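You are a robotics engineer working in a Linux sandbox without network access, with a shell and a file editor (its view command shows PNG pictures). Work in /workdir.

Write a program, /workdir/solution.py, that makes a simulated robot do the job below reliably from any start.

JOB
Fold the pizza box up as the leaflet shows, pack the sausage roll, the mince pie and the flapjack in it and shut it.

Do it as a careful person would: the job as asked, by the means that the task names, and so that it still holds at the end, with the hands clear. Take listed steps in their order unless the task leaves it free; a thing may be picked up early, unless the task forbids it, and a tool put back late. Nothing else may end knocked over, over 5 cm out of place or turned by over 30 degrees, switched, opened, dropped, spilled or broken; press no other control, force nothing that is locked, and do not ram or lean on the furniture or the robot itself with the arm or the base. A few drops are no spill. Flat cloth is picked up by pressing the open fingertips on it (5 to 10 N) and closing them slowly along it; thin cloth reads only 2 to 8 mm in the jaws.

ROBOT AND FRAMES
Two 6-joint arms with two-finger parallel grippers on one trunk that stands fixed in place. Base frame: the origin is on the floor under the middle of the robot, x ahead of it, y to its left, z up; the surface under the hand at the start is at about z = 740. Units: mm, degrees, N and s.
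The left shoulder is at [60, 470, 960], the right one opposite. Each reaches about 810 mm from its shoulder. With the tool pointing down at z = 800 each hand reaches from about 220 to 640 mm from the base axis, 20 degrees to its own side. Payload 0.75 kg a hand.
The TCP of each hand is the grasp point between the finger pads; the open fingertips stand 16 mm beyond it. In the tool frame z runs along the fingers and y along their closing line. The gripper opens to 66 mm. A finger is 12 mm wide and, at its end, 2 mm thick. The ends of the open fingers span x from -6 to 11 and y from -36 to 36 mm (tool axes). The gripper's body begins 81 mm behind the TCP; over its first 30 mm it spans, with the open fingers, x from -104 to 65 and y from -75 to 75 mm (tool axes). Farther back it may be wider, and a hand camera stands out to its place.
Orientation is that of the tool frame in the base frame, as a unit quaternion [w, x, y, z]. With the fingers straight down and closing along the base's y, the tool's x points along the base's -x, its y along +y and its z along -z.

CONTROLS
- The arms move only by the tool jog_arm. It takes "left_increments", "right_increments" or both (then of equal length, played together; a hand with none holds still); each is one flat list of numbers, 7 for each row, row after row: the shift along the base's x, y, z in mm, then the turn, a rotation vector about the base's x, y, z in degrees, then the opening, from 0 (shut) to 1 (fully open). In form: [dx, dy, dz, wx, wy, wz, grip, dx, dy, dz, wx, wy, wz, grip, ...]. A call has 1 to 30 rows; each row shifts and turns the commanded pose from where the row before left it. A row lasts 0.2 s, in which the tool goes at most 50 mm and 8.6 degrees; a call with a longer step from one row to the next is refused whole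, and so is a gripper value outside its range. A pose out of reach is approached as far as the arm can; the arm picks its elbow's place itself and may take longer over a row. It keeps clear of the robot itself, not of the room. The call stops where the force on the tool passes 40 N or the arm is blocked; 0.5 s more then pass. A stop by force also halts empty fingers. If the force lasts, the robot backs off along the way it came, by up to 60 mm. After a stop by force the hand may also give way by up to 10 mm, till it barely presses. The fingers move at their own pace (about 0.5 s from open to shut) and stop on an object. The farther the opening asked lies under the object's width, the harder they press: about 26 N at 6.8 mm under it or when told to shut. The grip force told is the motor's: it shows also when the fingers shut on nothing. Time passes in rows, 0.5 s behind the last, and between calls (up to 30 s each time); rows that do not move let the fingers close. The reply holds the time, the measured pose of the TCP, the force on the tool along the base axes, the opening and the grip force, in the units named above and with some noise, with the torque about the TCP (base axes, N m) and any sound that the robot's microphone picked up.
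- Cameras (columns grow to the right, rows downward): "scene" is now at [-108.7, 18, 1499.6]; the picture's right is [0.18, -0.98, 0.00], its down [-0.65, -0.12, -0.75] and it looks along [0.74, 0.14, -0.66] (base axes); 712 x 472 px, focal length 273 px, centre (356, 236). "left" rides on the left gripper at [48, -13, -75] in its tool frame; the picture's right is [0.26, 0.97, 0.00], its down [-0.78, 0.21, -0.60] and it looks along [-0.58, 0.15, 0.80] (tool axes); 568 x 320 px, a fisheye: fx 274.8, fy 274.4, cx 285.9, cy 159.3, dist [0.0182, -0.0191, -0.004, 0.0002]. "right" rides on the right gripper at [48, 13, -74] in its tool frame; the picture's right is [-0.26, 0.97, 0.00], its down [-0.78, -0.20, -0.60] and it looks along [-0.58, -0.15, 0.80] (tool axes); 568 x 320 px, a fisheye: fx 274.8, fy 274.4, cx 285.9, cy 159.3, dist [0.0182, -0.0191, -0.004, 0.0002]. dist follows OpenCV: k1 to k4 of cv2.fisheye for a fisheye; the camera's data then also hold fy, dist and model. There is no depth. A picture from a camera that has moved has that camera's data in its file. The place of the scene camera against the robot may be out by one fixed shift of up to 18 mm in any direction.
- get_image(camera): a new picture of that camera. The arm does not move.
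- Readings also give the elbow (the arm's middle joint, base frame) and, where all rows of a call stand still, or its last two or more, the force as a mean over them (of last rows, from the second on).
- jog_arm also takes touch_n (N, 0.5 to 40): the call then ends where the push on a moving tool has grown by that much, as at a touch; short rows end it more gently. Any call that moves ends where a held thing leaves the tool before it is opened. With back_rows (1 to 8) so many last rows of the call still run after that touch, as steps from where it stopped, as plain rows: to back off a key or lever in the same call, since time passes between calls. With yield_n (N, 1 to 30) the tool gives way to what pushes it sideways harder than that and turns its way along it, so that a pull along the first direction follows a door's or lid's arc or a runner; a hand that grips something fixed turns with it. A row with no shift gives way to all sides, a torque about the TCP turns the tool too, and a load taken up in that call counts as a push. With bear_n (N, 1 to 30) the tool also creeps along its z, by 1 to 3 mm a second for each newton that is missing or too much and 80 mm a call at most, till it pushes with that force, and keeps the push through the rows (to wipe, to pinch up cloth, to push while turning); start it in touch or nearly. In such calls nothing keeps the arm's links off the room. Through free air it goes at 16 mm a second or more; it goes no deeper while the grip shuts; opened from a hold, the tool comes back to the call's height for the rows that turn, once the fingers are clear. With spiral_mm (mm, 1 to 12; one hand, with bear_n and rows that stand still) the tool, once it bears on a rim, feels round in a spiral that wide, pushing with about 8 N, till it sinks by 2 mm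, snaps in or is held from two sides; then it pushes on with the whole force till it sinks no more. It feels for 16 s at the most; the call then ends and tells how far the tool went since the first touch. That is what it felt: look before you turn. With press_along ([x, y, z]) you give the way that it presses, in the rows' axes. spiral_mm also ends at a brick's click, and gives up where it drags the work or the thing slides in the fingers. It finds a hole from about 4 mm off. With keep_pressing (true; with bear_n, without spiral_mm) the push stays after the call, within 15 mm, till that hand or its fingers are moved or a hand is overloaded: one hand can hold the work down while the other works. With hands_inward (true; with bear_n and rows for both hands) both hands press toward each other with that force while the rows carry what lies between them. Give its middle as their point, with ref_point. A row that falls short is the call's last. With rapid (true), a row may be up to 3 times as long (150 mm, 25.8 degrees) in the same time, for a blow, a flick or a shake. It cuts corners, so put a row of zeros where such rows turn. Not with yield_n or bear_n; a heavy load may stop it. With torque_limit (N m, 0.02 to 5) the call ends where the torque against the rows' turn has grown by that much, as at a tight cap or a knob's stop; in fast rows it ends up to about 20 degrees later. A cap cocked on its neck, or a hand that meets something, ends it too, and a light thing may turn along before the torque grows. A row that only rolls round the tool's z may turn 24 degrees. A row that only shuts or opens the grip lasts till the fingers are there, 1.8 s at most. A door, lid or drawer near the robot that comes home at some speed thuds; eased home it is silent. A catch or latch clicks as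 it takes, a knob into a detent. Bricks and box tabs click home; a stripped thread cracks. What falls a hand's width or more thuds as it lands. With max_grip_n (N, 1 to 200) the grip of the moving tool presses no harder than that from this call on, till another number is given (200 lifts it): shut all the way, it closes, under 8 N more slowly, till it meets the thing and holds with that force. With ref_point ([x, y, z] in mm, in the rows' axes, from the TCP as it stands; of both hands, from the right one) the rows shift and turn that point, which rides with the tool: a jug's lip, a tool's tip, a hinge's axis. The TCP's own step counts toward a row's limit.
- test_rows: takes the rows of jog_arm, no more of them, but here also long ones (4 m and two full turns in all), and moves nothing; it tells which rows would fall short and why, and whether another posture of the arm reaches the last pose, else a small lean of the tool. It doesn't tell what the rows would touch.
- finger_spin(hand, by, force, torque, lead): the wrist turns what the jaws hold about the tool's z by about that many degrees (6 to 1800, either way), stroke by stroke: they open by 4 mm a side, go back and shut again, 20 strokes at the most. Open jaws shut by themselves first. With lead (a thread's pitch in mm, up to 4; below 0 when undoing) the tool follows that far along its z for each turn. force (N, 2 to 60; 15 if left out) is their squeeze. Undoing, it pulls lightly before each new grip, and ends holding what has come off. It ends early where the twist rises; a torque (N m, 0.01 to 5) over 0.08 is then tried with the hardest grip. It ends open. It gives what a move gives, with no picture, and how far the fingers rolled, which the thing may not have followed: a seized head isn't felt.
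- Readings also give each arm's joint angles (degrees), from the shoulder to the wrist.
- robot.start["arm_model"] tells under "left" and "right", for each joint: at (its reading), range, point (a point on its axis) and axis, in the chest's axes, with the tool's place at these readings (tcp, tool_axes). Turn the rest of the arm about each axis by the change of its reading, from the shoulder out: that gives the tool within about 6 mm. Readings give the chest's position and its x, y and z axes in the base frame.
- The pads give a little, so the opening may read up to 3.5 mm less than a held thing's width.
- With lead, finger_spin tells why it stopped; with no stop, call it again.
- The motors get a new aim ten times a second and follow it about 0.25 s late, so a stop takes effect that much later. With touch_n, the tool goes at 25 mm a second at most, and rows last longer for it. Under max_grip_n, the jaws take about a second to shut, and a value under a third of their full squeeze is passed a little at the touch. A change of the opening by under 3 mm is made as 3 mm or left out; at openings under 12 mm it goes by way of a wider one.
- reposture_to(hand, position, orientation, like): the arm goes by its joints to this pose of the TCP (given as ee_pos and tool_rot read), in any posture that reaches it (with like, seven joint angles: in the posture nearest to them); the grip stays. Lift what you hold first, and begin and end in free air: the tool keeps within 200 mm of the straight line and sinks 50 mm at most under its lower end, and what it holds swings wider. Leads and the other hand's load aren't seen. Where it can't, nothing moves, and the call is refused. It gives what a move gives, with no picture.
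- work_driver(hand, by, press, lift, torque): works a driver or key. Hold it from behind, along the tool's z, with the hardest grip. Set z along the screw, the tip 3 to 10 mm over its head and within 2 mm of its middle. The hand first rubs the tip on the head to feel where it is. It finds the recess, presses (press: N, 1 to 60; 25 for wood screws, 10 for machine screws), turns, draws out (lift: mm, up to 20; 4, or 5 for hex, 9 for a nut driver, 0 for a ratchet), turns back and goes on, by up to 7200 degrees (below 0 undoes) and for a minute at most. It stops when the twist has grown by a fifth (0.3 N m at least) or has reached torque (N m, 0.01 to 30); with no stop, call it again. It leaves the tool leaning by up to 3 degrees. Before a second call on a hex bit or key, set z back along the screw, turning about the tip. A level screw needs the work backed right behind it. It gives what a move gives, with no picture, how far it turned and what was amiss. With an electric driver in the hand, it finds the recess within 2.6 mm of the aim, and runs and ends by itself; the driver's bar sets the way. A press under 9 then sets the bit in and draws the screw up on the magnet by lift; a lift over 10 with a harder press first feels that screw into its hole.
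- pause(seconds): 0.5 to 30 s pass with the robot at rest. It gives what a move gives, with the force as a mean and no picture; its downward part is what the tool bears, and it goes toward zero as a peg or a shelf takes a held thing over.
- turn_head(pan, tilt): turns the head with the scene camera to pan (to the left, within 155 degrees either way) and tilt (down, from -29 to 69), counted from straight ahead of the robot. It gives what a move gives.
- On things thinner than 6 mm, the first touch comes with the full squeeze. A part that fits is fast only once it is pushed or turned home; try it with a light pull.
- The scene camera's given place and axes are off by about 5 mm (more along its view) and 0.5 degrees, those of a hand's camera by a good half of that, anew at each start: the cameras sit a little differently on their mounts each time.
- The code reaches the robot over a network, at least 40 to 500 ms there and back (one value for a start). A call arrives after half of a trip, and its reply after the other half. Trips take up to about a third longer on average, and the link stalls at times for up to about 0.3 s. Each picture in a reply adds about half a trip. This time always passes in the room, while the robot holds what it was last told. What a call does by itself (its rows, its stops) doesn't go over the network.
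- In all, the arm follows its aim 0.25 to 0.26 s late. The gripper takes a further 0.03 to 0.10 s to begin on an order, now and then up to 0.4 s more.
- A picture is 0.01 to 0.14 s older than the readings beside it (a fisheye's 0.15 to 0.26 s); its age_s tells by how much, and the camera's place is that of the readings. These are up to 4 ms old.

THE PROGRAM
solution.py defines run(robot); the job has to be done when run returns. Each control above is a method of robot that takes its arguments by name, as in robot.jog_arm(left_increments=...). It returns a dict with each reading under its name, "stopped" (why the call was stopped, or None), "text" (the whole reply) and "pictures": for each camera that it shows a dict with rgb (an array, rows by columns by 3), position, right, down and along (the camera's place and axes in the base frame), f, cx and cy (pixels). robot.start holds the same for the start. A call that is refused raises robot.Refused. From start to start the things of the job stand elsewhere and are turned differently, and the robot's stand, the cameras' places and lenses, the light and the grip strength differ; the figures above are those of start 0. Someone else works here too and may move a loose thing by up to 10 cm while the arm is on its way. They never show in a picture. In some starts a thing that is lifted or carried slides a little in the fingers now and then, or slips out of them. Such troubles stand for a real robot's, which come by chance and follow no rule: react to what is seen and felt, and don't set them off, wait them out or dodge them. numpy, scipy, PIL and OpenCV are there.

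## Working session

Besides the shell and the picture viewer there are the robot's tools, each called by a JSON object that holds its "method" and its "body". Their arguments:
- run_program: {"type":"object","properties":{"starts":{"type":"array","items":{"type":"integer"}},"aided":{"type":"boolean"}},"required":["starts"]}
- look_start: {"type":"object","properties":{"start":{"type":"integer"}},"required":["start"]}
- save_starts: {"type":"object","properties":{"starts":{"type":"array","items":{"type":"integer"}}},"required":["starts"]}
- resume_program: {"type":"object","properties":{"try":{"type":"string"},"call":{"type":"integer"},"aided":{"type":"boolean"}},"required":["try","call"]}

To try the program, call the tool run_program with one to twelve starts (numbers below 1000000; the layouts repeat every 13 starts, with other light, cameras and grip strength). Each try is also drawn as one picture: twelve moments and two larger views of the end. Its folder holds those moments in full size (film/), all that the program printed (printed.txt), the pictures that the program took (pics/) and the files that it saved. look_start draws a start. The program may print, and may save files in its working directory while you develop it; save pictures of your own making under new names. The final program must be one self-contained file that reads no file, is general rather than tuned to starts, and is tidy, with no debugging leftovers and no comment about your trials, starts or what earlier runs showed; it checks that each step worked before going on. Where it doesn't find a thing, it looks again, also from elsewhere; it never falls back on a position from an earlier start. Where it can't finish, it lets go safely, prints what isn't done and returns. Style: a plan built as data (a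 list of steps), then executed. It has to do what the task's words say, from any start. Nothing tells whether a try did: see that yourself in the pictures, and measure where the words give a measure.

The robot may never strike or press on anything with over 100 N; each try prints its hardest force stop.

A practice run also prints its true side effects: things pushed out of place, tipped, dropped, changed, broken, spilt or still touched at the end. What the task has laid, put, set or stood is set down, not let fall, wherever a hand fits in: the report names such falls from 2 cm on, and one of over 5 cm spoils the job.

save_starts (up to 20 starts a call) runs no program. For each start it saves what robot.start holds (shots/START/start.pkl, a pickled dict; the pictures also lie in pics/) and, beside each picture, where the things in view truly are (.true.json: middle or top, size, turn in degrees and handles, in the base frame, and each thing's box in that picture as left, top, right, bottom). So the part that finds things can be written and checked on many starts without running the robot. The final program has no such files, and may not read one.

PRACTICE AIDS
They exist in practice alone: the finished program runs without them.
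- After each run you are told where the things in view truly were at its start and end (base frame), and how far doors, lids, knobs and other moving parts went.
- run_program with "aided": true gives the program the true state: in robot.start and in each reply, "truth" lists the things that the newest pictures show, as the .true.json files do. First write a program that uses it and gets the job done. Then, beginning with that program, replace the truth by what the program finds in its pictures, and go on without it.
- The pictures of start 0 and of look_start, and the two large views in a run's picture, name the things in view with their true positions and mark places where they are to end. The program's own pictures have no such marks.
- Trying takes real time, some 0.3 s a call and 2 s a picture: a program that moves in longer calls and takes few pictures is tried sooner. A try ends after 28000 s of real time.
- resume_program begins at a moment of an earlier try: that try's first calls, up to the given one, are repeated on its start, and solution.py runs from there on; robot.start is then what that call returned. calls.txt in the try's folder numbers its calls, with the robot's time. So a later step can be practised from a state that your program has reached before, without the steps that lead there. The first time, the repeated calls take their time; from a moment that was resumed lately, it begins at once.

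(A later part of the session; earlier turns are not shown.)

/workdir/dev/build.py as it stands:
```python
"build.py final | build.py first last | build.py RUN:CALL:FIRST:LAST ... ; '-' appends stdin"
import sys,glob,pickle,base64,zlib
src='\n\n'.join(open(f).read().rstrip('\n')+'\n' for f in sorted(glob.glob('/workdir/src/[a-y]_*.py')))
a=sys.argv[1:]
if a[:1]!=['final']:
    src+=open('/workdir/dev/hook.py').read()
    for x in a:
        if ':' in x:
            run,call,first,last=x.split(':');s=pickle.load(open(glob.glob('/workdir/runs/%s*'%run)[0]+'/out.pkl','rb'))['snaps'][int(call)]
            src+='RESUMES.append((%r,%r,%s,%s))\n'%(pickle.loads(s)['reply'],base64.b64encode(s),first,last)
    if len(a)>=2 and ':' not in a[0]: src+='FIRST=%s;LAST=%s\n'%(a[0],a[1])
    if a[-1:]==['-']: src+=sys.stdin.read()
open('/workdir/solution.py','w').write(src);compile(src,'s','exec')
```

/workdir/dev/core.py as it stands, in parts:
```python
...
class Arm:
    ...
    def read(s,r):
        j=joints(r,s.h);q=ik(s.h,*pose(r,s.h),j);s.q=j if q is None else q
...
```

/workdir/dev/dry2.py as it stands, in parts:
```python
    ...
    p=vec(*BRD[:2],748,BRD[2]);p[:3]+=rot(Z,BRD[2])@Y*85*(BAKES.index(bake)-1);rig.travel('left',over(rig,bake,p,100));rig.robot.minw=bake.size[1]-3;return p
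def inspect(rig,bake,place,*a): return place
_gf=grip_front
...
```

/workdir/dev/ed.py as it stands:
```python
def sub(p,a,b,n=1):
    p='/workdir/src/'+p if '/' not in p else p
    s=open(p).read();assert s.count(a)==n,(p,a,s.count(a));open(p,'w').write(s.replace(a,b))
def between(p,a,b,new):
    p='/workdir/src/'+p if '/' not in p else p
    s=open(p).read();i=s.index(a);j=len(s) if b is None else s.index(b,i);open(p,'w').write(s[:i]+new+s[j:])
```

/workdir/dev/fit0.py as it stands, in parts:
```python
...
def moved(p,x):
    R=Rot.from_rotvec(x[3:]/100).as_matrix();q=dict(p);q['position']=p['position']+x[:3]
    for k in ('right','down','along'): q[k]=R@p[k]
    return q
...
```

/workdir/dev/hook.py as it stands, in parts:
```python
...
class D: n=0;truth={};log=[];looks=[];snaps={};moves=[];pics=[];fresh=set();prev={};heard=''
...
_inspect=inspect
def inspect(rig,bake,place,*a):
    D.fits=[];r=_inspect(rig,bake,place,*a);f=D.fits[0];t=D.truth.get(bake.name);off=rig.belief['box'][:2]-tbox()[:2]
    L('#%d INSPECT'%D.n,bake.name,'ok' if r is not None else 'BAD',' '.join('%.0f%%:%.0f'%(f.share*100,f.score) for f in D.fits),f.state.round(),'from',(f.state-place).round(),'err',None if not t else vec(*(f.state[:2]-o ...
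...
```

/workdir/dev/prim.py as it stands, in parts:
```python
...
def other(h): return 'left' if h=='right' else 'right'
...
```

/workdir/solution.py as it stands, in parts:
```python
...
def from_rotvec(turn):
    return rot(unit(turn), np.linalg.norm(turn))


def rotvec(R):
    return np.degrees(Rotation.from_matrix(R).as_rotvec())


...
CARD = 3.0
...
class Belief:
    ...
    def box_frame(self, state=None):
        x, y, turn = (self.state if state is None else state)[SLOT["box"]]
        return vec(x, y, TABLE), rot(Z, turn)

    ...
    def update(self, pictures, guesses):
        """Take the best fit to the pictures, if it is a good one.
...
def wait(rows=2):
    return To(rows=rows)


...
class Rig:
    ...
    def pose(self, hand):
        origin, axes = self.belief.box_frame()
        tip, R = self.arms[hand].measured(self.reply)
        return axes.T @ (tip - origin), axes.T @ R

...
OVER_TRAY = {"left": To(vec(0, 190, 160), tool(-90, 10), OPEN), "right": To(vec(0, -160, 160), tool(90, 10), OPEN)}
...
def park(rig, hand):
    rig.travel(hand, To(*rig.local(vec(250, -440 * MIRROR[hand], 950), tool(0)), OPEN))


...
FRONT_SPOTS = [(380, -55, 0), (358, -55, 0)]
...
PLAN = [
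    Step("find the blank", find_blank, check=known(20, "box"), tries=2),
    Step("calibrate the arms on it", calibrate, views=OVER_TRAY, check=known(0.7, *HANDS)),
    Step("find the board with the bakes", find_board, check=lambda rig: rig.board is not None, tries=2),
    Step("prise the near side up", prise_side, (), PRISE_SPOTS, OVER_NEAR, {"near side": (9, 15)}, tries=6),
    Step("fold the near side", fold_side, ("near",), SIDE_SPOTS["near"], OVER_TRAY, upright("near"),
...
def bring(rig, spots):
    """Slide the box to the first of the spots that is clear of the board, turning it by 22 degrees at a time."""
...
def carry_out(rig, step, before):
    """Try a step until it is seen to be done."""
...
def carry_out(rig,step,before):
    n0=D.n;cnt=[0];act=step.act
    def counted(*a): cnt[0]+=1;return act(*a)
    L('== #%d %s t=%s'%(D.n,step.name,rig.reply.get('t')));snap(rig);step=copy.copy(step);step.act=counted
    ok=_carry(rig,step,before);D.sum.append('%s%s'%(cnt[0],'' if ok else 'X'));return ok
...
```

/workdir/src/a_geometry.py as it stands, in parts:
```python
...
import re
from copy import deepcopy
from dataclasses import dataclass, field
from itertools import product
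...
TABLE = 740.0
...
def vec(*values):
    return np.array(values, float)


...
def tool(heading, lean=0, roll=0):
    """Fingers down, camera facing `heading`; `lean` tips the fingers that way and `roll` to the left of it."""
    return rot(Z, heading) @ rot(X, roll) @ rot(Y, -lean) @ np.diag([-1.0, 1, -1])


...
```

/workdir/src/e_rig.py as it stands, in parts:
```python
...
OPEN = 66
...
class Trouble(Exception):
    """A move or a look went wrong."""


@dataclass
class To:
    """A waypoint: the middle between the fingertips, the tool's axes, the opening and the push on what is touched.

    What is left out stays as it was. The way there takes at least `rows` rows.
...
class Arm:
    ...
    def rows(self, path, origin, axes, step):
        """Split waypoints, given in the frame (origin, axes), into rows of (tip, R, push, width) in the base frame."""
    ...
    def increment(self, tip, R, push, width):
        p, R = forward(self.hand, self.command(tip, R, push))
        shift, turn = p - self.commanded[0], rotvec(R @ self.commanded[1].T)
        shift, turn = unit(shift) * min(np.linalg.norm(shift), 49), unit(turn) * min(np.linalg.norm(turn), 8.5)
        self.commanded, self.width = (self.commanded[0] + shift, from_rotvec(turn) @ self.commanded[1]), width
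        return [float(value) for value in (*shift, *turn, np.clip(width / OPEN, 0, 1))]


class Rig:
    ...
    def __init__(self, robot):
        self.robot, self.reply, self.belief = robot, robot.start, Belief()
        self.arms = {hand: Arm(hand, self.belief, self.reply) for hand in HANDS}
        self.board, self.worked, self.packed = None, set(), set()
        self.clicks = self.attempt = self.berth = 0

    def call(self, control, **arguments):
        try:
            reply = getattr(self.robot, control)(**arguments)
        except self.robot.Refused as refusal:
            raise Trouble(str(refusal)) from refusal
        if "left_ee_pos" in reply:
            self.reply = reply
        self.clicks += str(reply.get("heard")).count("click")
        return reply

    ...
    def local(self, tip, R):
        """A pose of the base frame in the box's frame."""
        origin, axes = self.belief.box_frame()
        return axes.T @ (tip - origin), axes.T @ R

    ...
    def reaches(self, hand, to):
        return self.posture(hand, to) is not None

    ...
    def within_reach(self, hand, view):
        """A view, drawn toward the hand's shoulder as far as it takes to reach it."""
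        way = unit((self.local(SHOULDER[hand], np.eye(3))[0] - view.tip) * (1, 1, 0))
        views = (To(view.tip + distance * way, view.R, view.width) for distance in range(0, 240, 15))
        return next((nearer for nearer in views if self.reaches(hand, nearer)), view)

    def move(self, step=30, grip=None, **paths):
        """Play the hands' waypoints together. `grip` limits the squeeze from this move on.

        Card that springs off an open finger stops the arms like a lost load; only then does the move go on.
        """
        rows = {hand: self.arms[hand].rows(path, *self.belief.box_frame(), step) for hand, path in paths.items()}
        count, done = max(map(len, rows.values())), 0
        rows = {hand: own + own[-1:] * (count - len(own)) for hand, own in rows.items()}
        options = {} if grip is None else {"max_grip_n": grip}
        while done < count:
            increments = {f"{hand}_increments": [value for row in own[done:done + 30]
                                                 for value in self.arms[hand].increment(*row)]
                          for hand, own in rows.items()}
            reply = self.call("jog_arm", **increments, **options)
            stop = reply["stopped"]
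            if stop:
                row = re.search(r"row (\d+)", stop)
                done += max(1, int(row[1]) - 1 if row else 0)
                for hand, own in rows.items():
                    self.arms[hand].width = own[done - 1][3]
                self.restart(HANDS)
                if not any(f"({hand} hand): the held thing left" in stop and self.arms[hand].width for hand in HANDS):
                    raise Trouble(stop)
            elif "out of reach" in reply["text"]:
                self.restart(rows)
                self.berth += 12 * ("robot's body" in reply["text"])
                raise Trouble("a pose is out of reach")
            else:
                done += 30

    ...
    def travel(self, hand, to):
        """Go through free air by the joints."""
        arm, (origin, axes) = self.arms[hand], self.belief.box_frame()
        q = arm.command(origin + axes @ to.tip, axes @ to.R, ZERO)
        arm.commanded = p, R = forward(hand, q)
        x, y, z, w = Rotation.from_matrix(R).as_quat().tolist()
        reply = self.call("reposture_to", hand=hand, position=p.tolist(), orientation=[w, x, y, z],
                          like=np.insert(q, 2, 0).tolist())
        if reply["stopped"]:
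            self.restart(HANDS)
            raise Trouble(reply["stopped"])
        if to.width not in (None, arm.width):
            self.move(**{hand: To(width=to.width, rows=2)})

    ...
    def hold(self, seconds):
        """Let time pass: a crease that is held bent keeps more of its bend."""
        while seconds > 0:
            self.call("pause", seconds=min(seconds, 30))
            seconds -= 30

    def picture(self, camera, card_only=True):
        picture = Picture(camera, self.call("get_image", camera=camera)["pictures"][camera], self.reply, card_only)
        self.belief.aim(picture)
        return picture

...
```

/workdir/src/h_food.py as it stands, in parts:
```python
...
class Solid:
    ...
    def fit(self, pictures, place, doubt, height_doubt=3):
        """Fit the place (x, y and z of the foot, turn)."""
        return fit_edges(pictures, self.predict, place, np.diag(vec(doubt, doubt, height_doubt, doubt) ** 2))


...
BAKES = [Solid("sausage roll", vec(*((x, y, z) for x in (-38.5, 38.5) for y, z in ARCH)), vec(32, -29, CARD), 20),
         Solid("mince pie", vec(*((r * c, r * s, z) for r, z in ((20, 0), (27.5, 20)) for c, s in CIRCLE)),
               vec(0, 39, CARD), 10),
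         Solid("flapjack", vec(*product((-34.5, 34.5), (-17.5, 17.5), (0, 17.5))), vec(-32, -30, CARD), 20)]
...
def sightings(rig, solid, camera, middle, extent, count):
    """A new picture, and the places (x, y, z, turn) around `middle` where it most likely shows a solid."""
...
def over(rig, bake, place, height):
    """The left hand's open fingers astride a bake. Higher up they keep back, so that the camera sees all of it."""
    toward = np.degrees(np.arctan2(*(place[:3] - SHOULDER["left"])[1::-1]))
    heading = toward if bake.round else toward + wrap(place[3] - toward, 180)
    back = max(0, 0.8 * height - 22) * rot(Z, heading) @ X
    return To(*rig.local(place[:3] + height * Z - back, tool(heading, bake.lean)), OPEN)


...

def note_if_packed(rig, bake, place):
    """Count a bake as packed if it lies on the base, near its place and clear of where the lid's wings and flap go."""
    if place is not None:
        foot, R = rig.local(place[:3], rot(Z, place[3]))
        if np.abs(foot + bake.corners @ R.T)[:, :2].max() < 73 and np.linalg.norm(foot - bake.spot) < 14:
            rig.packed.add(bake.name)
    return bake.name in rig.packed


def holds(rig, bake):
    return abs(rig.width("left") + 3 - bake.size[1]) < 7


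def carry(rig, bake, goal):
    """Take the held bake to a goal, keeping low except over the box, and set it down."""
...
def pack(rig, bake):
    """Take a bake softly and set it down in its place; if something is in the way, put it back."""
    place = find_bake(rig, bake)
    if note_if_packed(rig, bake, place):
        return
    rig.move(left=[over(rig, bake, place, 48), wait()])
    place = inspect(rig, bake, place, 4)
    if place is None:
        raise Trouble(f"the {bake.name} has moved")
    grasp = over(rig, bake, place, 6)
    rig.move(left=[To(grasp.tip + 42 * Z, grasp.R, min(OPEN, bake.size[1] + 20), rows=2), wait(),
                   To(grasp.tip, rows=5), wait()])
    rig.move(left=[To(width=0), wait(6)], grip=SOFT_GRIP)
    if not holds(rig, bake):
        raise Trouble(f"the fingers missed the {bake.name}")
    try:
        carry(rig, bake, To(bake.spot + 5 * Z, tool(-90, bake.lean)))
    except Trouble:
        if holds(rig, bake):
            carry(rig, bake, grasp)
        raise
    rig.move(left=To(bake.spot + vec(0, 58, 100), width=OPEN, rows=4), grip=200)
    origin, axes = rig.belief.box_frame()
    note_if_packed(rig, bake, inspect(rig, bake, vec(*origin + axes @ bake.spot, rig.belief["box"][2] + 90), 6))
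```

```bash
cd /workdir && cat src/f_tray.py
```

```text
# ---------------------------------------------------------------- finding and placing the blank

SIDES = {"near": -1, "far": 1}
OVER_TRAY = {"left": To(vec(0, 190, 160), tool(-90, 10), OPEN), "right": To(vec(0, -160, 160), tool(90, 10), OPEN)}
OVER_NEAR = {hand: To(to.tip - 70 * X, to.R, OPEN) for hand, to in OVER_TRAY.items()}


def swing(out, angle):
    """Direction and inner normal of a panel that lay flat toward `out` and is raised by `angle`."""
    c, s = cs(angle)
    return out * c + Z * s, Z * c - out * s


def finger(spot, R, toward, width=OPEN, push=ZERO, rows=1):
    """The waypoint that puts the finger on the side `toward` at `spot`."""
    return To(spot - np.sign(R[:, 1] @ toward) * width / 2 * R[:, 1], R, width, push, rows)


def corner(R):
    """How far the lower corner of a leaning fingertip lies under its middle."""
    return 6 * abs(R[2, 0]) * Z


def park(rig, hand):
    rig.travel(hand, To(*rig.local(vec(250, -440 * MIRROR[hand], 950), tool(0)), OPEN))


def find_blank(rig):
    for hand in HANDS:
        park(rig, hand)
    for pan, tilt in ((0, 54), (-20, 50), (20, 58)):
        rig.call("turn_head", pan=pan, tilt=tilt)
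        rig.hold(0.6)
        if rig.locate(rig.picture("scene"), {}):
            return


def calibrate(rig):
    """Look at the flat blank from many postures, which tells each joint's zero and each camera's mount."""
    pictures, middle = [], rig.belief.box_frame()[0] - 30 * Y
    for across, along, height, heading, lean, roll in ((-60, 170, 180, 0, 0, 0), (-110, 260, 120, 30, 15, 0),
                                                       (-40, 220, 130, 0, 10, 25), (-60, 160, 70, 10, 5, -10),
                                                       (-50, 200, 110, 90, 15, -10), (50, 270, 110, 90, 25, 15)):
        poses = {hand: (middle + vec(across, -s * along, height), tool(s * heading, lean, s * roll))
                 for hand, s in MIRROR.items()}
        pictures += rig.pictures({hand: To(*rig.local(*pose), OPEN) for hand, pose in poses.items()})
    for hand in HANDS:
        rig.belief.expect(hand, 0, ARM_ERRORS)
        rig.belief.update([picture for picture in pictures if picture.camera == hand], {})


def offset(rig, spot):
    """How far the box is from a spot: shift in its own frame, and turn."""
    x, y, turn = spot - rig.belief["box"]
    return rig.belief.box_frame()[1].T @ vec(x, y, 0), wrap(turn)


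def is_at(rig, spot):
    shift, turn = offset(rig, spot)
    return np.linalg.norm(shift) < 9 and abs(turn) < 3


def slid(rig, spot, tip, R, count=10):
    """Waypoints for a hand at (tip, R) that take the box along to a spot."""
    shift, turn = offset(rig, spot)
    return [To(k * shift + rot(Z, k * turn) @ tip, rot(Z, k * turn) @ R) for k in np.arange(1, count + 1) / count]


def drag_blank(rig, spot):
    """Slide the flat blank over the table, one hand on the base and one on the lid, where they get at them."""
    (origin, axes), turn = rig.belief.box_frame(), rig.belief["box"][2]
    holds = {"left": [(vec(x, y, 5), tool(-76 - turn, lean))
                      for x, y, lean in ((0, 15, 18), (0, 15, 33), (0, 65, 38), (-50, 70, 38))],
             "right": [(vec(x, y, 5), tool(60 - turn, 12)) for x, y in ((0, -255), (45, -160))]}
    paths = {}
    for hand, options in holds.items():
        tip, R = next((hold for hold in options if (origin + axes @ hold[0])[0] > 280 and rig.reaches(hand, To(*hold))),
                      options[-1])
        rig.land(hand, tip, R, 20, 12)
        path = slid(rig, spot, tip, R)
        paths[hand] = [To(push=7 * unit(path[-1].tip - tip) - 12 * Z, rows=2), *path, wait()]
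    rig.move(step=50, **paths)
    rig.belief.expect("box", spot, vec(6, 6, 3))
    for hand in HANDS:
        rig.lift(hand)


# ---------------------------------------------------------------- leaflet 2 to 5: sides, front ears, front wall

FRONT_GRIP, FRONT_AXES = vec(0, 85.5, 14), tool(0, 10)


def press_base(rig, hand, x, y):
    rig.land(hand, vec(x, y, 6), tool(-80, 40) if hand == "left" else tool(80, 35), 20, 20)


def prise_side(rig):
    """Squeeze the near side's edge toward a finger on the base until its crease buckles, and roll it up."""
    level = tool(90, 10)
    middle = vec(-98.4, -45, 2.5) + corner(level)

    def inner_share():
        force, torque = vec(*rig.reply["right_force"]), vec(*rig.reply["right_ft_torque"])
        axes = rig.belief.box_frame()[1]
        torque = torque - np.cross(FINGERTIP / 1000 * axes @ level[:, 2], force)
        return -torque @ axes[:, 1] / (OPEN / 2000 * max(force[2], 10))

    roll = -4.5
    rig.land("right", middle, rot(Y, roll) @ level, OPEN, 22)
    while inner_share() < 0.6 and roll < 1:
        roll += 0.7
        rig.move(right=To(R=rot(Y, roll) @ level))
    R = rot(Y, roll) @ level
    rig.move(right=[To(middle + 3 * X, width=40, push=-24 * Z), wait(4)], grip=16)
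    pivot, half = middle + OPEN / 2 * X, rig.width("right") / 2
    rig.move(right=[To(pivot - half * rot(Y, a) @ X, rot(Y, a) @ R) for a in range(5, 36, 5)])
    rig.move(right=[To(push=-8 * Z, rows=2), To(pivot - OPEN / 2 * rot(Y, 35) @ X, width=OPEN, rows=4),
                    To(push=ZERO, rows=2), To(middle + vec(-10, 0, 60), R)], grip=200)
    rig.belief.loosen("box", vec(10, 4, 0))


def tip_over(rig, hinge, out, pin, angle):
    """Pin a flat panel down beside its crease and tip the rest of the box up by the near side."""
    grip, R, axis = vec(-82, -45, 20), tool(90, 15 + 15 * out[1]), np.cross(out, Z)
    hinge = hinge + CARD / 2 * Z
    rig.travel("right", To(grip + 70 * Z, R, 44))
    rig.move(right=To(grip, rows=3))
    rig.land("left", pin, tool(-70, 30), 4, 22)
    rig.move(right=[To(width=0), wait(3)])

    def tipped(a, pull):
        turn = rot(axis, -a)
        return To(hinge + turn @ (grip - hinge), turn @ R, push=pull * turn @ Z)

    rig.move(right=[tipped(a, min(3, a / 5)) for a in range(5, angle + 1, 5)]
             + [tipped(a, 0) for a in range(angle - 5, -1, -5)] + [To(width=44), wait(), To(grip + 80 * Z)])
    rig.lift("left")


def tip_far_side(rig):
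    tip_over(rig, 81.4 * X, X, vec(81, 55, 5), 50)


def tip_front(rig):
    tip_over(rig, 86.6 * Y, Y, vec(0, 84, 5), 40)


def fold_side(rig, side):
    """Slip a finger under a side's raised edge, bend it far past upright and hold it there; farther at each try.

    Card keeps six tenths of the bend that it is held at. The push is eased as the crease gives.
    """
    s, name = SIDES[side], side + " side"
    out, start, goal = s * X, max(rig.belief[name] - 10, 17), 145 + 2 * rig.attempt
    hinge, R = vec(81.4 * s, -45, 0), tool(90, 20 + 5 * s, 18 * s)
    if rig.wrist_bend("right", To(hinge + 10 * Z, R)) < 8:
        hinge, R = hinge - 23 * Y, tool(90, 1, 18 * s)

    def flat(radius, height):
        return finger(hinge + radius * out + height * Z + corner(R), R, out, rows=2)

    def arc(angle, force=0.0, radius=None, axes=R):
        along, inward = swing(out, angle)
        radius = radius or np.interp(angle, (17, 45), (38, 30))
        return finger(hinge + 1.5 * Z + radius * along - 2 * inward, axes, out, push=force * inward)

    def play(angles, forces, right=()):
        rig.move(right=[*map(arc, angles, forces), *right],
                 left=[To(push=0.8 * f * cs(a)[1] * out - 20 * Z) for a, f in zip(angles, forces)])

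    def lag():
        """By how many degrees the finger is short of the goal."""
        tip, axes = rig.pose("right")
        return np.degrees((arc(goal, axes=axes).tip - tip) @ swing(out, goal)[1] / 30)

    press_base(rig, "left", -20 * s, 55)
    rig.travel("right", To(flat(54, 70).tip, R, OPEN))
    rig.move(right=[flat(54, 20), flat(54, 4), flat(54, 3), flat(45, 3), flat(38, 5)])
    up, down, force = np.linspace(start, goal, 20), np.arange(130, 50, -10), 8
    play(up, np.interp(up, (10, 45), (0, force)))
    for _ in range(9):
        force = np.clip(force + 0.22 * lag(), 2, 20)
        play([goal], [force])
        rig.hold(3.5)
    play(down, np.interp(down, (87, 150), (0, 7)), right=[arc(55, radius=40), arc(75, radius=110)])
    rig.lift("left")


def fold_ear(rig, side, end, sweep):
    """Sweep an ear inward, far past square, with one finger and hold it there."""
    s, e = SIDES[side], 1 if end == "front" else -1
    hand, other = HANDS[::e]
    inward, out = -s * X, e * Y
    hinge, radius = vec(82.5 * s, 83.2 * e, 0), 40 + 2 * e

    def at(across, along, height=10, push=ZERO, roll=0, width=40):
        R = tool(-90 * e, 25 + 7 * s, -roll * s * e)
        return finger(hinge + across * inward + along * out + height * Z, R, -inward, width, push)

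    def arc(angle, force=0):
        """Outside the box the hand rolls toward it, and opens so far that the idle finger stays within the ear."""
        c, sn = cs(angle)
        behind, roll = 2 + 5 * abs(sn), np.interp(angle, (-60, 50), (-12, 12))
        across = radius * sn - behind * c
        return at(across, radius * c + behind * sn, 10 + max(0, -roll), force * (c * inward - sn * out), roll,
                  max(40, 15 - across))

    if end == "front":
        press_base(rig, other, 0, -45)
    else:
        rig.land(other, vec(-35 * s, 25, 5), tool(-90, 12), 44, 22)
    start = min(0, rig.belief[f"{side} {end} ear"]) - 30
    rig.travel(hand, drawn_back(arc(start), 68))
    rig.move(**{hand: [wait(), arc(start), wait(1), *(arc(a, 2) for a in np.linspace(start + 15, 110, 13)),
                       arc(sweep + 8 * rig.attempt, 3)]}, step=20)
    rig.hold(30)
    path = [*map(arc, range(110, 69, -10)), at(35, 45, roll=12), at(35, 55, 62, roll=12)]
    if end == "front":
        path += [at(-25, -25, 62), at(-25, -25, 30), at(-8, -25, 30), at(2, -25, 30, 1.5 * inward), wait(),
                 at(-15, -25, 30), at(-15, -25, 70)]
    rig.move(**{hand: path}, step=20)
    rig.lift(other, 80)


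def raise_front(rig):
    """Slip a finger under the front wall's raised end and bend it upright."""
    R, hinge = tool(0, 10, -18), vec(0, 86.6, 1.5)

    def arc(angle, radius=80, force=0.0):
        along, inward = swing(Y, angle)
        return finger(hinge + radius * along - 2 * inward, R, Y, push=force * inward)

    press_base(rig, "right", 0, -30)
    rig.travel("left", To(arc(0, 110).tip + 70 * Z, R, OPEN))
    rig.move(left=[arc(4, 110), wait(), arc(6, 84), *(arc(a, force=min(3, a / 15)) for a in range(10, 96, 5))])
    rig.move(left=[*map(arc, (80, 65, 50, 40)), arc(40, 110), arc(60, 135)])
    rig.lift("right")


def rolled_over(rig):
    return rig.belief["top"] + rig.belief["inner"]


def rolling(front, rolled, roll=-25, width=50, force=0.0, clear=0):
    """The inner finger on the outside of the inner wall, which is `rolled` over from the line of the front wall."""
    crease = vec(0, 86.6, 1.5) + 45.1 * swing(Y, front)[0] + 6.6 * swing(Y, front + 0.6 * rolled)[0]
    along, inward = swing(Y, front + rolled)
    spot = crease + (28 * along - 2.5 * inward if front + rolled >= 96 else 43 * along + vec(0, 5, -15))
    return finger(spot - clear * inward, tool(0, 10, roll), -Y, width, force * inward)


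def roll_level(rig, upright, leaning):
    """Push the front wall to `upright`, then roll the inner wall over the ears while the front goes to `leaning`."""
    front, rolled = rig.belief["front"], rolled_over(rig)
    first = rolling(front, min(rolled, 60), clear=20)
    press_base(rig, "right", 0, -30)
    rig.travel("left", To(first.tip + 50 * Z, first.R, first.width))
    rig.move(left=[first, *(rolling(a, min(rolled, 60), force=2.5) for a in np.linspace(front, upright, 9)),
                   *(rolling(np.interp(a, (40, 90), (upright, leaning)), a, -25, 50 - a / 22, min(7, 3 + a / 8))
                     for a in np.arange(min(rolled, 60), 95, 9))])


def crease_inner(rig):
    """Break the wall top's creases in. Stiff ones push the front wall past upright and the ears out of place."""
    roll_level(rig, 87, 84)
    rig.move(left=[*(rolling(45 + 39 * k, 35 + 55 * k) for k in np.linspace(0.9, 0, 6)), rolling(45, 35, clear=30)])
    rig.lift("left", 40)
    rig.lift("right")


def roll_level_again(rig):
    """An inner wall that is bent far already gives no hold; the outer finger pushes the front wall itself upright."""
    def propping(front, width=OPEN, clear=0):
        along, inward = swing(Y, front)
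        return finger(vec(0, 86.6, 1.5) + 36 * along - (2 + clear) * inward, tool(0, 10, -28), Y, width,
                      (0 if clear else 2.5) * inward)

    front = rig.belief["front"]
    press_base(rig, "right", 0, -30)
    rig.travel("left", drawn_back(propping(front - 8, clear=8), 80))
    rig.move(left=[propping(front - 8, clear=8), *map(propping, np.linspace(front, 88, 8)),
                   *(propping(88, width) for width in (58, 50, 42))])


def stroke_tabs(rig):
    """With the front wall between the fingers: squeeze its layers together and stroke the tabs into their slots."""
    for _ in range(5):
        rig.move(left=[To(vec(0, 84, 11), width=0, push=-5 * Z, rows=4), wait(4)], grip=200)
        rig.move(left=[To(vec(0, 85, 11), rows=2), To(vec(0, 85, 7), push=-24 * Z, rows=6), wait()], grip=16)
        if rig.clicks >= 2:
            break
        rig.move(left=[To(push=ZERO, rows=3), To(width=14, rows=2), wait(), To(vec(0, 82, 11), rows=3)])
    rig.move(left=[To(push=ZERO, rows=2), To(width=44), wait(), To(vec(0, 85, 110))], grip=200)
    rig.lift("right")


def lock_front(rig):
    """Roll the inner wall over and down behind the ears."""
    if rolled_over(rig) < 70:
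        roll_level(rig, 87, 80)
    else:
        roll_level_again(rig)
    rig.clicks = 0
    rig.move(left=[rolling(80, 105, -20, 46, 7), rolling(81, 117, -12, 44, 7), rolling(83, 128, -5, 40, 7),
                   To(rolling(86, 135, 0, 36).tip, FRONT_AXES, 36, -8 * Z),
                   To(vec(0, 77, 12), width=26, push=-5 * Z, rows=3)])
    stroke_tabs(rig)


def seat_tabs(rig):
    press_base(rig, "right", 0, -30)
    rig.travel("left", To(FRONT_GRIP + 80 * Z, FRONT_AXES, 30))
    rig.move(left=To(FRONT_GRIP))
    stroke_tabs(rig)
```

```bash
cd /workdir && cp -r src /workdir/dev/versions/src_before_v2 && python - <<'EOF'
exec(open('dev/ed.py').read())
sub('a_geometry.py','from copy import deepcopy\n','from contextlib import suppress\nfrom copy import copy, deepcopy\n')
sub('e_rig.py','''    """A move or a look went wrong."""

''','''    """A move or a look went wrong."""


class Refusal(Trouble):
    """The robot has refused a call; nothing moved."""

''')
sub('e_rig.py','raise Trouble(str(refusal)) from refusal','raise Refusal(str(refusal)) from refusal')
sub('e_rig.py','''            increments = {f"{hand}_increments": [value for row in own[done:done + 30]
                                                 for value in self.arms[hand].increment(*row)]
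                          for hand, own in rows.items()}
            reply = self.call("jog_arm", **increments, **options)
            stop = reply["stopped"]
''','''            arms = {hand: copy(self.arms[hand]) for hand in rows}
            increments = {f"{hand}_increments": [value for row in own[done:done + 30]
                                                 for value in arms[hand].increment(*row)]
                          for hand, own in rows.items()}
            reply = self.call("jog_arm", **increments, **options)
            self.arms.update(arms)
            stop = reply["stopped"]
''')
sub('e_rig.py','arm, (origin, axes) = self.arms[hand], self.belief.box_frame()','arm, (origin, axes) = copy(self.arms[hand]), self.belief.box_frame()')
sub('e_rig.py','''                          like=np.insert(q, 2, 0).tolist())
''','''                          like=np.insert(q, 2, 0).tolist())
        self.arms[hand] = arm
''')
sub('e_rig.py','self.board, self.worked, self.packed = None, set(), set()','self.board, self.worked, self.packed, self.last_held = None, set(), set(), {}')
between('h_food.py','def inspect(','def note_if_packed','''def inspect(rig, bake, place, doubt, scene=(), rivals=(), least_share=0.63):
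    """Where the left hand's camera sees this bake near a place; None if it doesn't, or a rival fits better."""
    rig.hold(0.6)
    pictures = [rig.picture("left", card_only=False), *scene]
    own, *others = (kind.fit(pictures, place, doubt) for kind in (bake, *rivals))
    return own.state if own.share > least_share and all(own.score >= other.score for other in others) else None


def searches(rig, bake):
    """Look for a bake where the fingers last had it, then from the head, then from the hand.

    Each search gives the likeliest places, and the head's picture if it took one.
    """
    def from_hand(middle):
        rig.travel("left", rig.within_reach("left", To(*rig.local(middle + vec(-110, 60, 160), tool(-30, 10)), OPEN)))
        return sightings(rig, bake, "left", middle, 150, 4)[1], []

    board, box = rig.board[:3] + 6 * Z, rig.belief.box_frame()[0] + CARD * Z
    if bake.name in rig.last_held:
        yield from_hand(rig.last_held.pop(bake.name))
    park(rig, "left")
    scene, places = sightings(rig, bake, "scene", board, 260, 5)
    yield places, [scene]
    yield from map(from_hand, (board, box, (board + box) / 2))


def find_bake(rig, bake):
    """Check from close above each place where a bake may lie, unless another one is packed there."""
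    taken = [kind.spot for kind in BAKES if kind.name in rig.packed]
    rivals = [kind for kind in BAKES if kind is not bake and kind.name not in rig.packed]
    for places, scene in searches(rig, bake):
        for place in places:
            view, foot = over(rig, bake, place, 100), rig.local(place[:3], np.eye(3))[0]
            if rig.reaches("left", view) and all(np.linalg.norm(foot - spot) > 25 for spot in taken):
                with suppress(Refusal):
                    rig.travel("left", view)
                    seen = inspect(rig, bake, place, 8, scene, rivals)
                    if seen is not None:
                        return seen
    raise Trouble(f"the {bake.name} is not seen")


''')
between('h_food.py','''        if holds(rig, bake):
            carry(rig, bake, grasp)''',None,'''        if holds(rig, bake):
            carry(rig, bake, grasp)
        raise
    finally:
        rig.last_held[bake.name] = vec(*rig.arms["left"].tip[:2], TABLE + CARD)
    rig.move(left=To(bake.spot + vec(0, 58, 100), width=OPEN, rows=4), grip=200)
    origin, axes = rig.belief.box_frame()
    place = vec(*origin + axes @ bake.spot, rig.belief["box"][2] + 90)
    note_if_packed(rig, bake, inspect(rig, bake, place, 6, least_share=0.52))
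''')
sub('/workdir/dev/hook.py','''def inspect(rig,bake,place,*a):
    D.fits=[];r=_inspect(rig,bake,place,*a)''','''def inspect(rig,bake,place,*a,**k):
    D.fits=[];r=_inspect(rig,bake,place,*a,**k)''')
sub('/workdir/dev/dry2.py','def inspect(rig,bake,place,*a): return place','def inspect(rig,bake,place,*a,**k): return place')
EOF
cat dev/lib.py | head -20; python dev/build.py final && awk 'length>120' solution.py; python -m pyflakes solution.py 2>&1 | head; python dev/dry2.py 0 | tail -8; grep -h "INSPECT.*BAD" runs/074*/log.txt | awk '{print}' | sed -E 's/.*BAD ([0-9]+)%.*/\1/' | sort -n | uniq -c | tail -25
```

```text
import sys,pickle,glob,time
sys.path.insert(0,'/workdir/dev')
for _f in sorted(glob.glob('/workdir/src/[a-y]_*.py')): exec(compile(open(_f).read(),_f,'exec'))
import dv
np.set_printoptions(precision=2,suppress=True,linewidth=190)
def overlay(b,pic,state=None,scale=1):
    state=b.state if state is None else state
    px,n,J=b.predict(pic,state);im=np.ascontiguousarray(pic.data['rgb']).copy()
    im=cv2.resize(im,None,fx=scale,fy=scale,interpolation=cv2.INTER_CUBIC)
    use=pic.sample(pic.clear,px[:,None])[:,0]>.99
    if use.any():
        off,st=pic.edges(px[use],n[use],3);h=(st*np.exp(-.5*(off/.9)**2)).sum(1)>.15
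        for p,g in zip(px[use],h):
            x,y=np.round((p+.5)*scale-.5).astype(int);im[y:y+1,x:x+1]=(0,160,0) if g else (0,0,255)
            if scale>1: im[y:y+2,x:x+2]=(0,160,0) if g else (0,0,255)
    if pic.camera=='scene':
        u,v=(pic.project(b.box_frame(state)[0]+[0,-50,30])*scale).astype(int);H,W=320*scale//2,568*scale//2
        im=cv2.resize(np.pad(im,((H,H),(W,W),(0,0)))[v+H//2:v+H//2+H,u+W//2:u+W//2+W],(568*scale,320*scale),interpolation=cv2.INTER_NEAREST)
        return im
    return im[::-1,::-1]
python3.13: No module named pyflakes
18 fold the near wing in  [385.  27.   0.] c51 l: lim 28(j2) q5 44 st 5 r 472 dk 107 r: lim 35(j6) q5 28 st 6 r 394 dk 67
19 fold the flap in       [385.  27.   0.] c51 l: lim 28(j2) q5 44 st 5 r 472 dk 107 r: lim 13(j5) q5 45 st 7 r 565 dk 122
20 crease the flap past s [385.  27.   0.] c51 l: lim 28(j2) q5 44 st 5 r 472 dk 107 r: lim 40(j2) q5 35 st 10 r 509 dk 120
21 pack the sausage roll  [385.  27.   0.] c51 l: lim 14(j2) q5 25 st 5 r 540 dk 114 r: lim 51(j3) q5 53 st 0 r 322 dk 137
22 pack the mince pie     [385.  27.   0.] c51 l: lim 23(j2) q5 35 st 4 r 496 dk 121 r: lim 51(j3) q5 53 st 0 r 322 dk 137
23 pack the flapjack      [385.  27.   0.] c51 l: lim 21(j2) q5 17 st 6 r 501 dk 89 r: lim 51(j3) q5 53 st 0 r 322 dk 137
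24 lower the lid with its [360. -25. -10.] c118 l: lim 8(j6) q5 26 st 12 r 522 dk 44 r: lim 18(j2) q5 58 st 7 r 541 dk 122
25 press the lid shut     [360. -25. -10.] c118 l: lim 25(j2) q5 47 st 5 r 537 dk 95 r: lim 57(j3) q5 51 st 0 r 347 dk 100
     16 43
      3 44
      4 45
      7 46
      1 47
      2 48
      6 49
      2 50
      6 51
      6 52
      5 53
      8 54
      5 55
      2 56
      5 57
      2 58
      1 60
      3 61
      2 62
      1 63
      2 65
      1 66
      1 68
      1 72
      1 75
```

```bash
cd /workdir && sed -i 's/least_share=0.52/least_share=0.55/' src/h_food.py && cat > dev/inject.py <<'EOF'
_carry_bake=carry
def carry(rig,bake,goal):
    if rig.attempt: return _carry_bake(rig,bake,goal)
    k=(BAKES.index(bake)+int(abs(rig.robot.start['left_ee_pos'][0])))%3
    s=(0.12,0.5,0.97)[k]
    tip,R=rig.pose('left')
    def on_way(share, rows=1):
        xy = (tip + share * (goal.tip - tip))[:2]
        return To(vec(*xy, np.interp(np.abs(xy).max(), (145, 170), (64, 46))), from_rotvec(share * rotvec(goal.R @ R.T)) @ R, rows=rows)
    rig.move(left=[on_way(0,4),*map(on_way,np.linspace(.05,s,max(2,int(20*s)))),wait()],step=20)
    rig.move(left=[To(width=OPEN),wait(3)])
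    raise Trouble('let fall for the test at share %.2f'%s)
EOF
(cat dev/inject.py; cat <<'EOF'
def exp(rig):
    for i in (0,1,2): carry_out(rig,PLAN[i],PLAN[i-1])
    bring(rig,FRONT_SPOTS)
    for i in (21,22,23):
        s=copy.copy(PLAN[i]);s.spots=();s.views=OVER_TRAY
        carry_out(rig,s,None)
EOF
) | python dev/build.py 0 None - ; grep -n "^import\|^from" solution.py
```

```text
7:import re
8:from contextlib import suppress
9:from copy import copy, deepcopy
10:from dataclasses import dataclass, field
11:from itertools import product
13:import cv2
14:import numpy as np
15:from scipy.spatial.transform import Rotation
1618:import pickle,sys,io,base64,copy,traceback
```

```bash
cd /workdir && sed -i 's/import pickle,sys,io,base64,copy,traceback/import pickle,sys,io,base64,traceback/; s/copy\.copy(/copy(/g' dev/hook.py && (cat dev/inject.py; cat <<'EOF'
def exp(rig):
    for i in (0,1,2): carry_out(rig,PLAN[i],PLAN[i-1])
    bring(rig,FRONT_SPOTS)
    for i in (21,22,23):
        s=copy(PLAN[i]);s.spots=();s.views=OVER_TRAY
        carry_out(rig,s,None)
EOF
) | python dev/build.py 0 None - ; grep -n "copy" solution.py | cut -c1-120
```

```text
9:from copy import copy, deepcopy
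464:            trial = deepcopy(self)
663:            arms = {hand: copy(self.arms[hand]) for hand in rows}
691:        arm, (origin, axes) = copy(self.arms[hand]), self.belief.box_frame()
1656:    if c in('jog_arm','reposture_to','pause'): D.moves.append(dict(n=D.n,c=c,**{h:dict(q=read_joints(r,h),qa=a.join
1671:    p.rec=dict(cam=cam,n=D.n,data={k:v for k,v in p.data.items() if k!='rgb'},png=cv2.imencode('.png',np.ascontiguo
1674:    pre=(s.state.copy(),s.covariance.copy());D.fits=[]
1677:    D.looks.append(dict(n=D.n,pics=[p.n for p in pics],pre=pre,guesses=g,post=(f.state.copy(),f.covariance.copy()),
1697:    L('== #%d %s t=%s'%(D.n,step.name,rig.reply.get('t')));snap(rig);step=copy(step);step.act=counted
1738:        s=copy(PLAN[i]);s.spots=();s.views=OVER_TRAY
```

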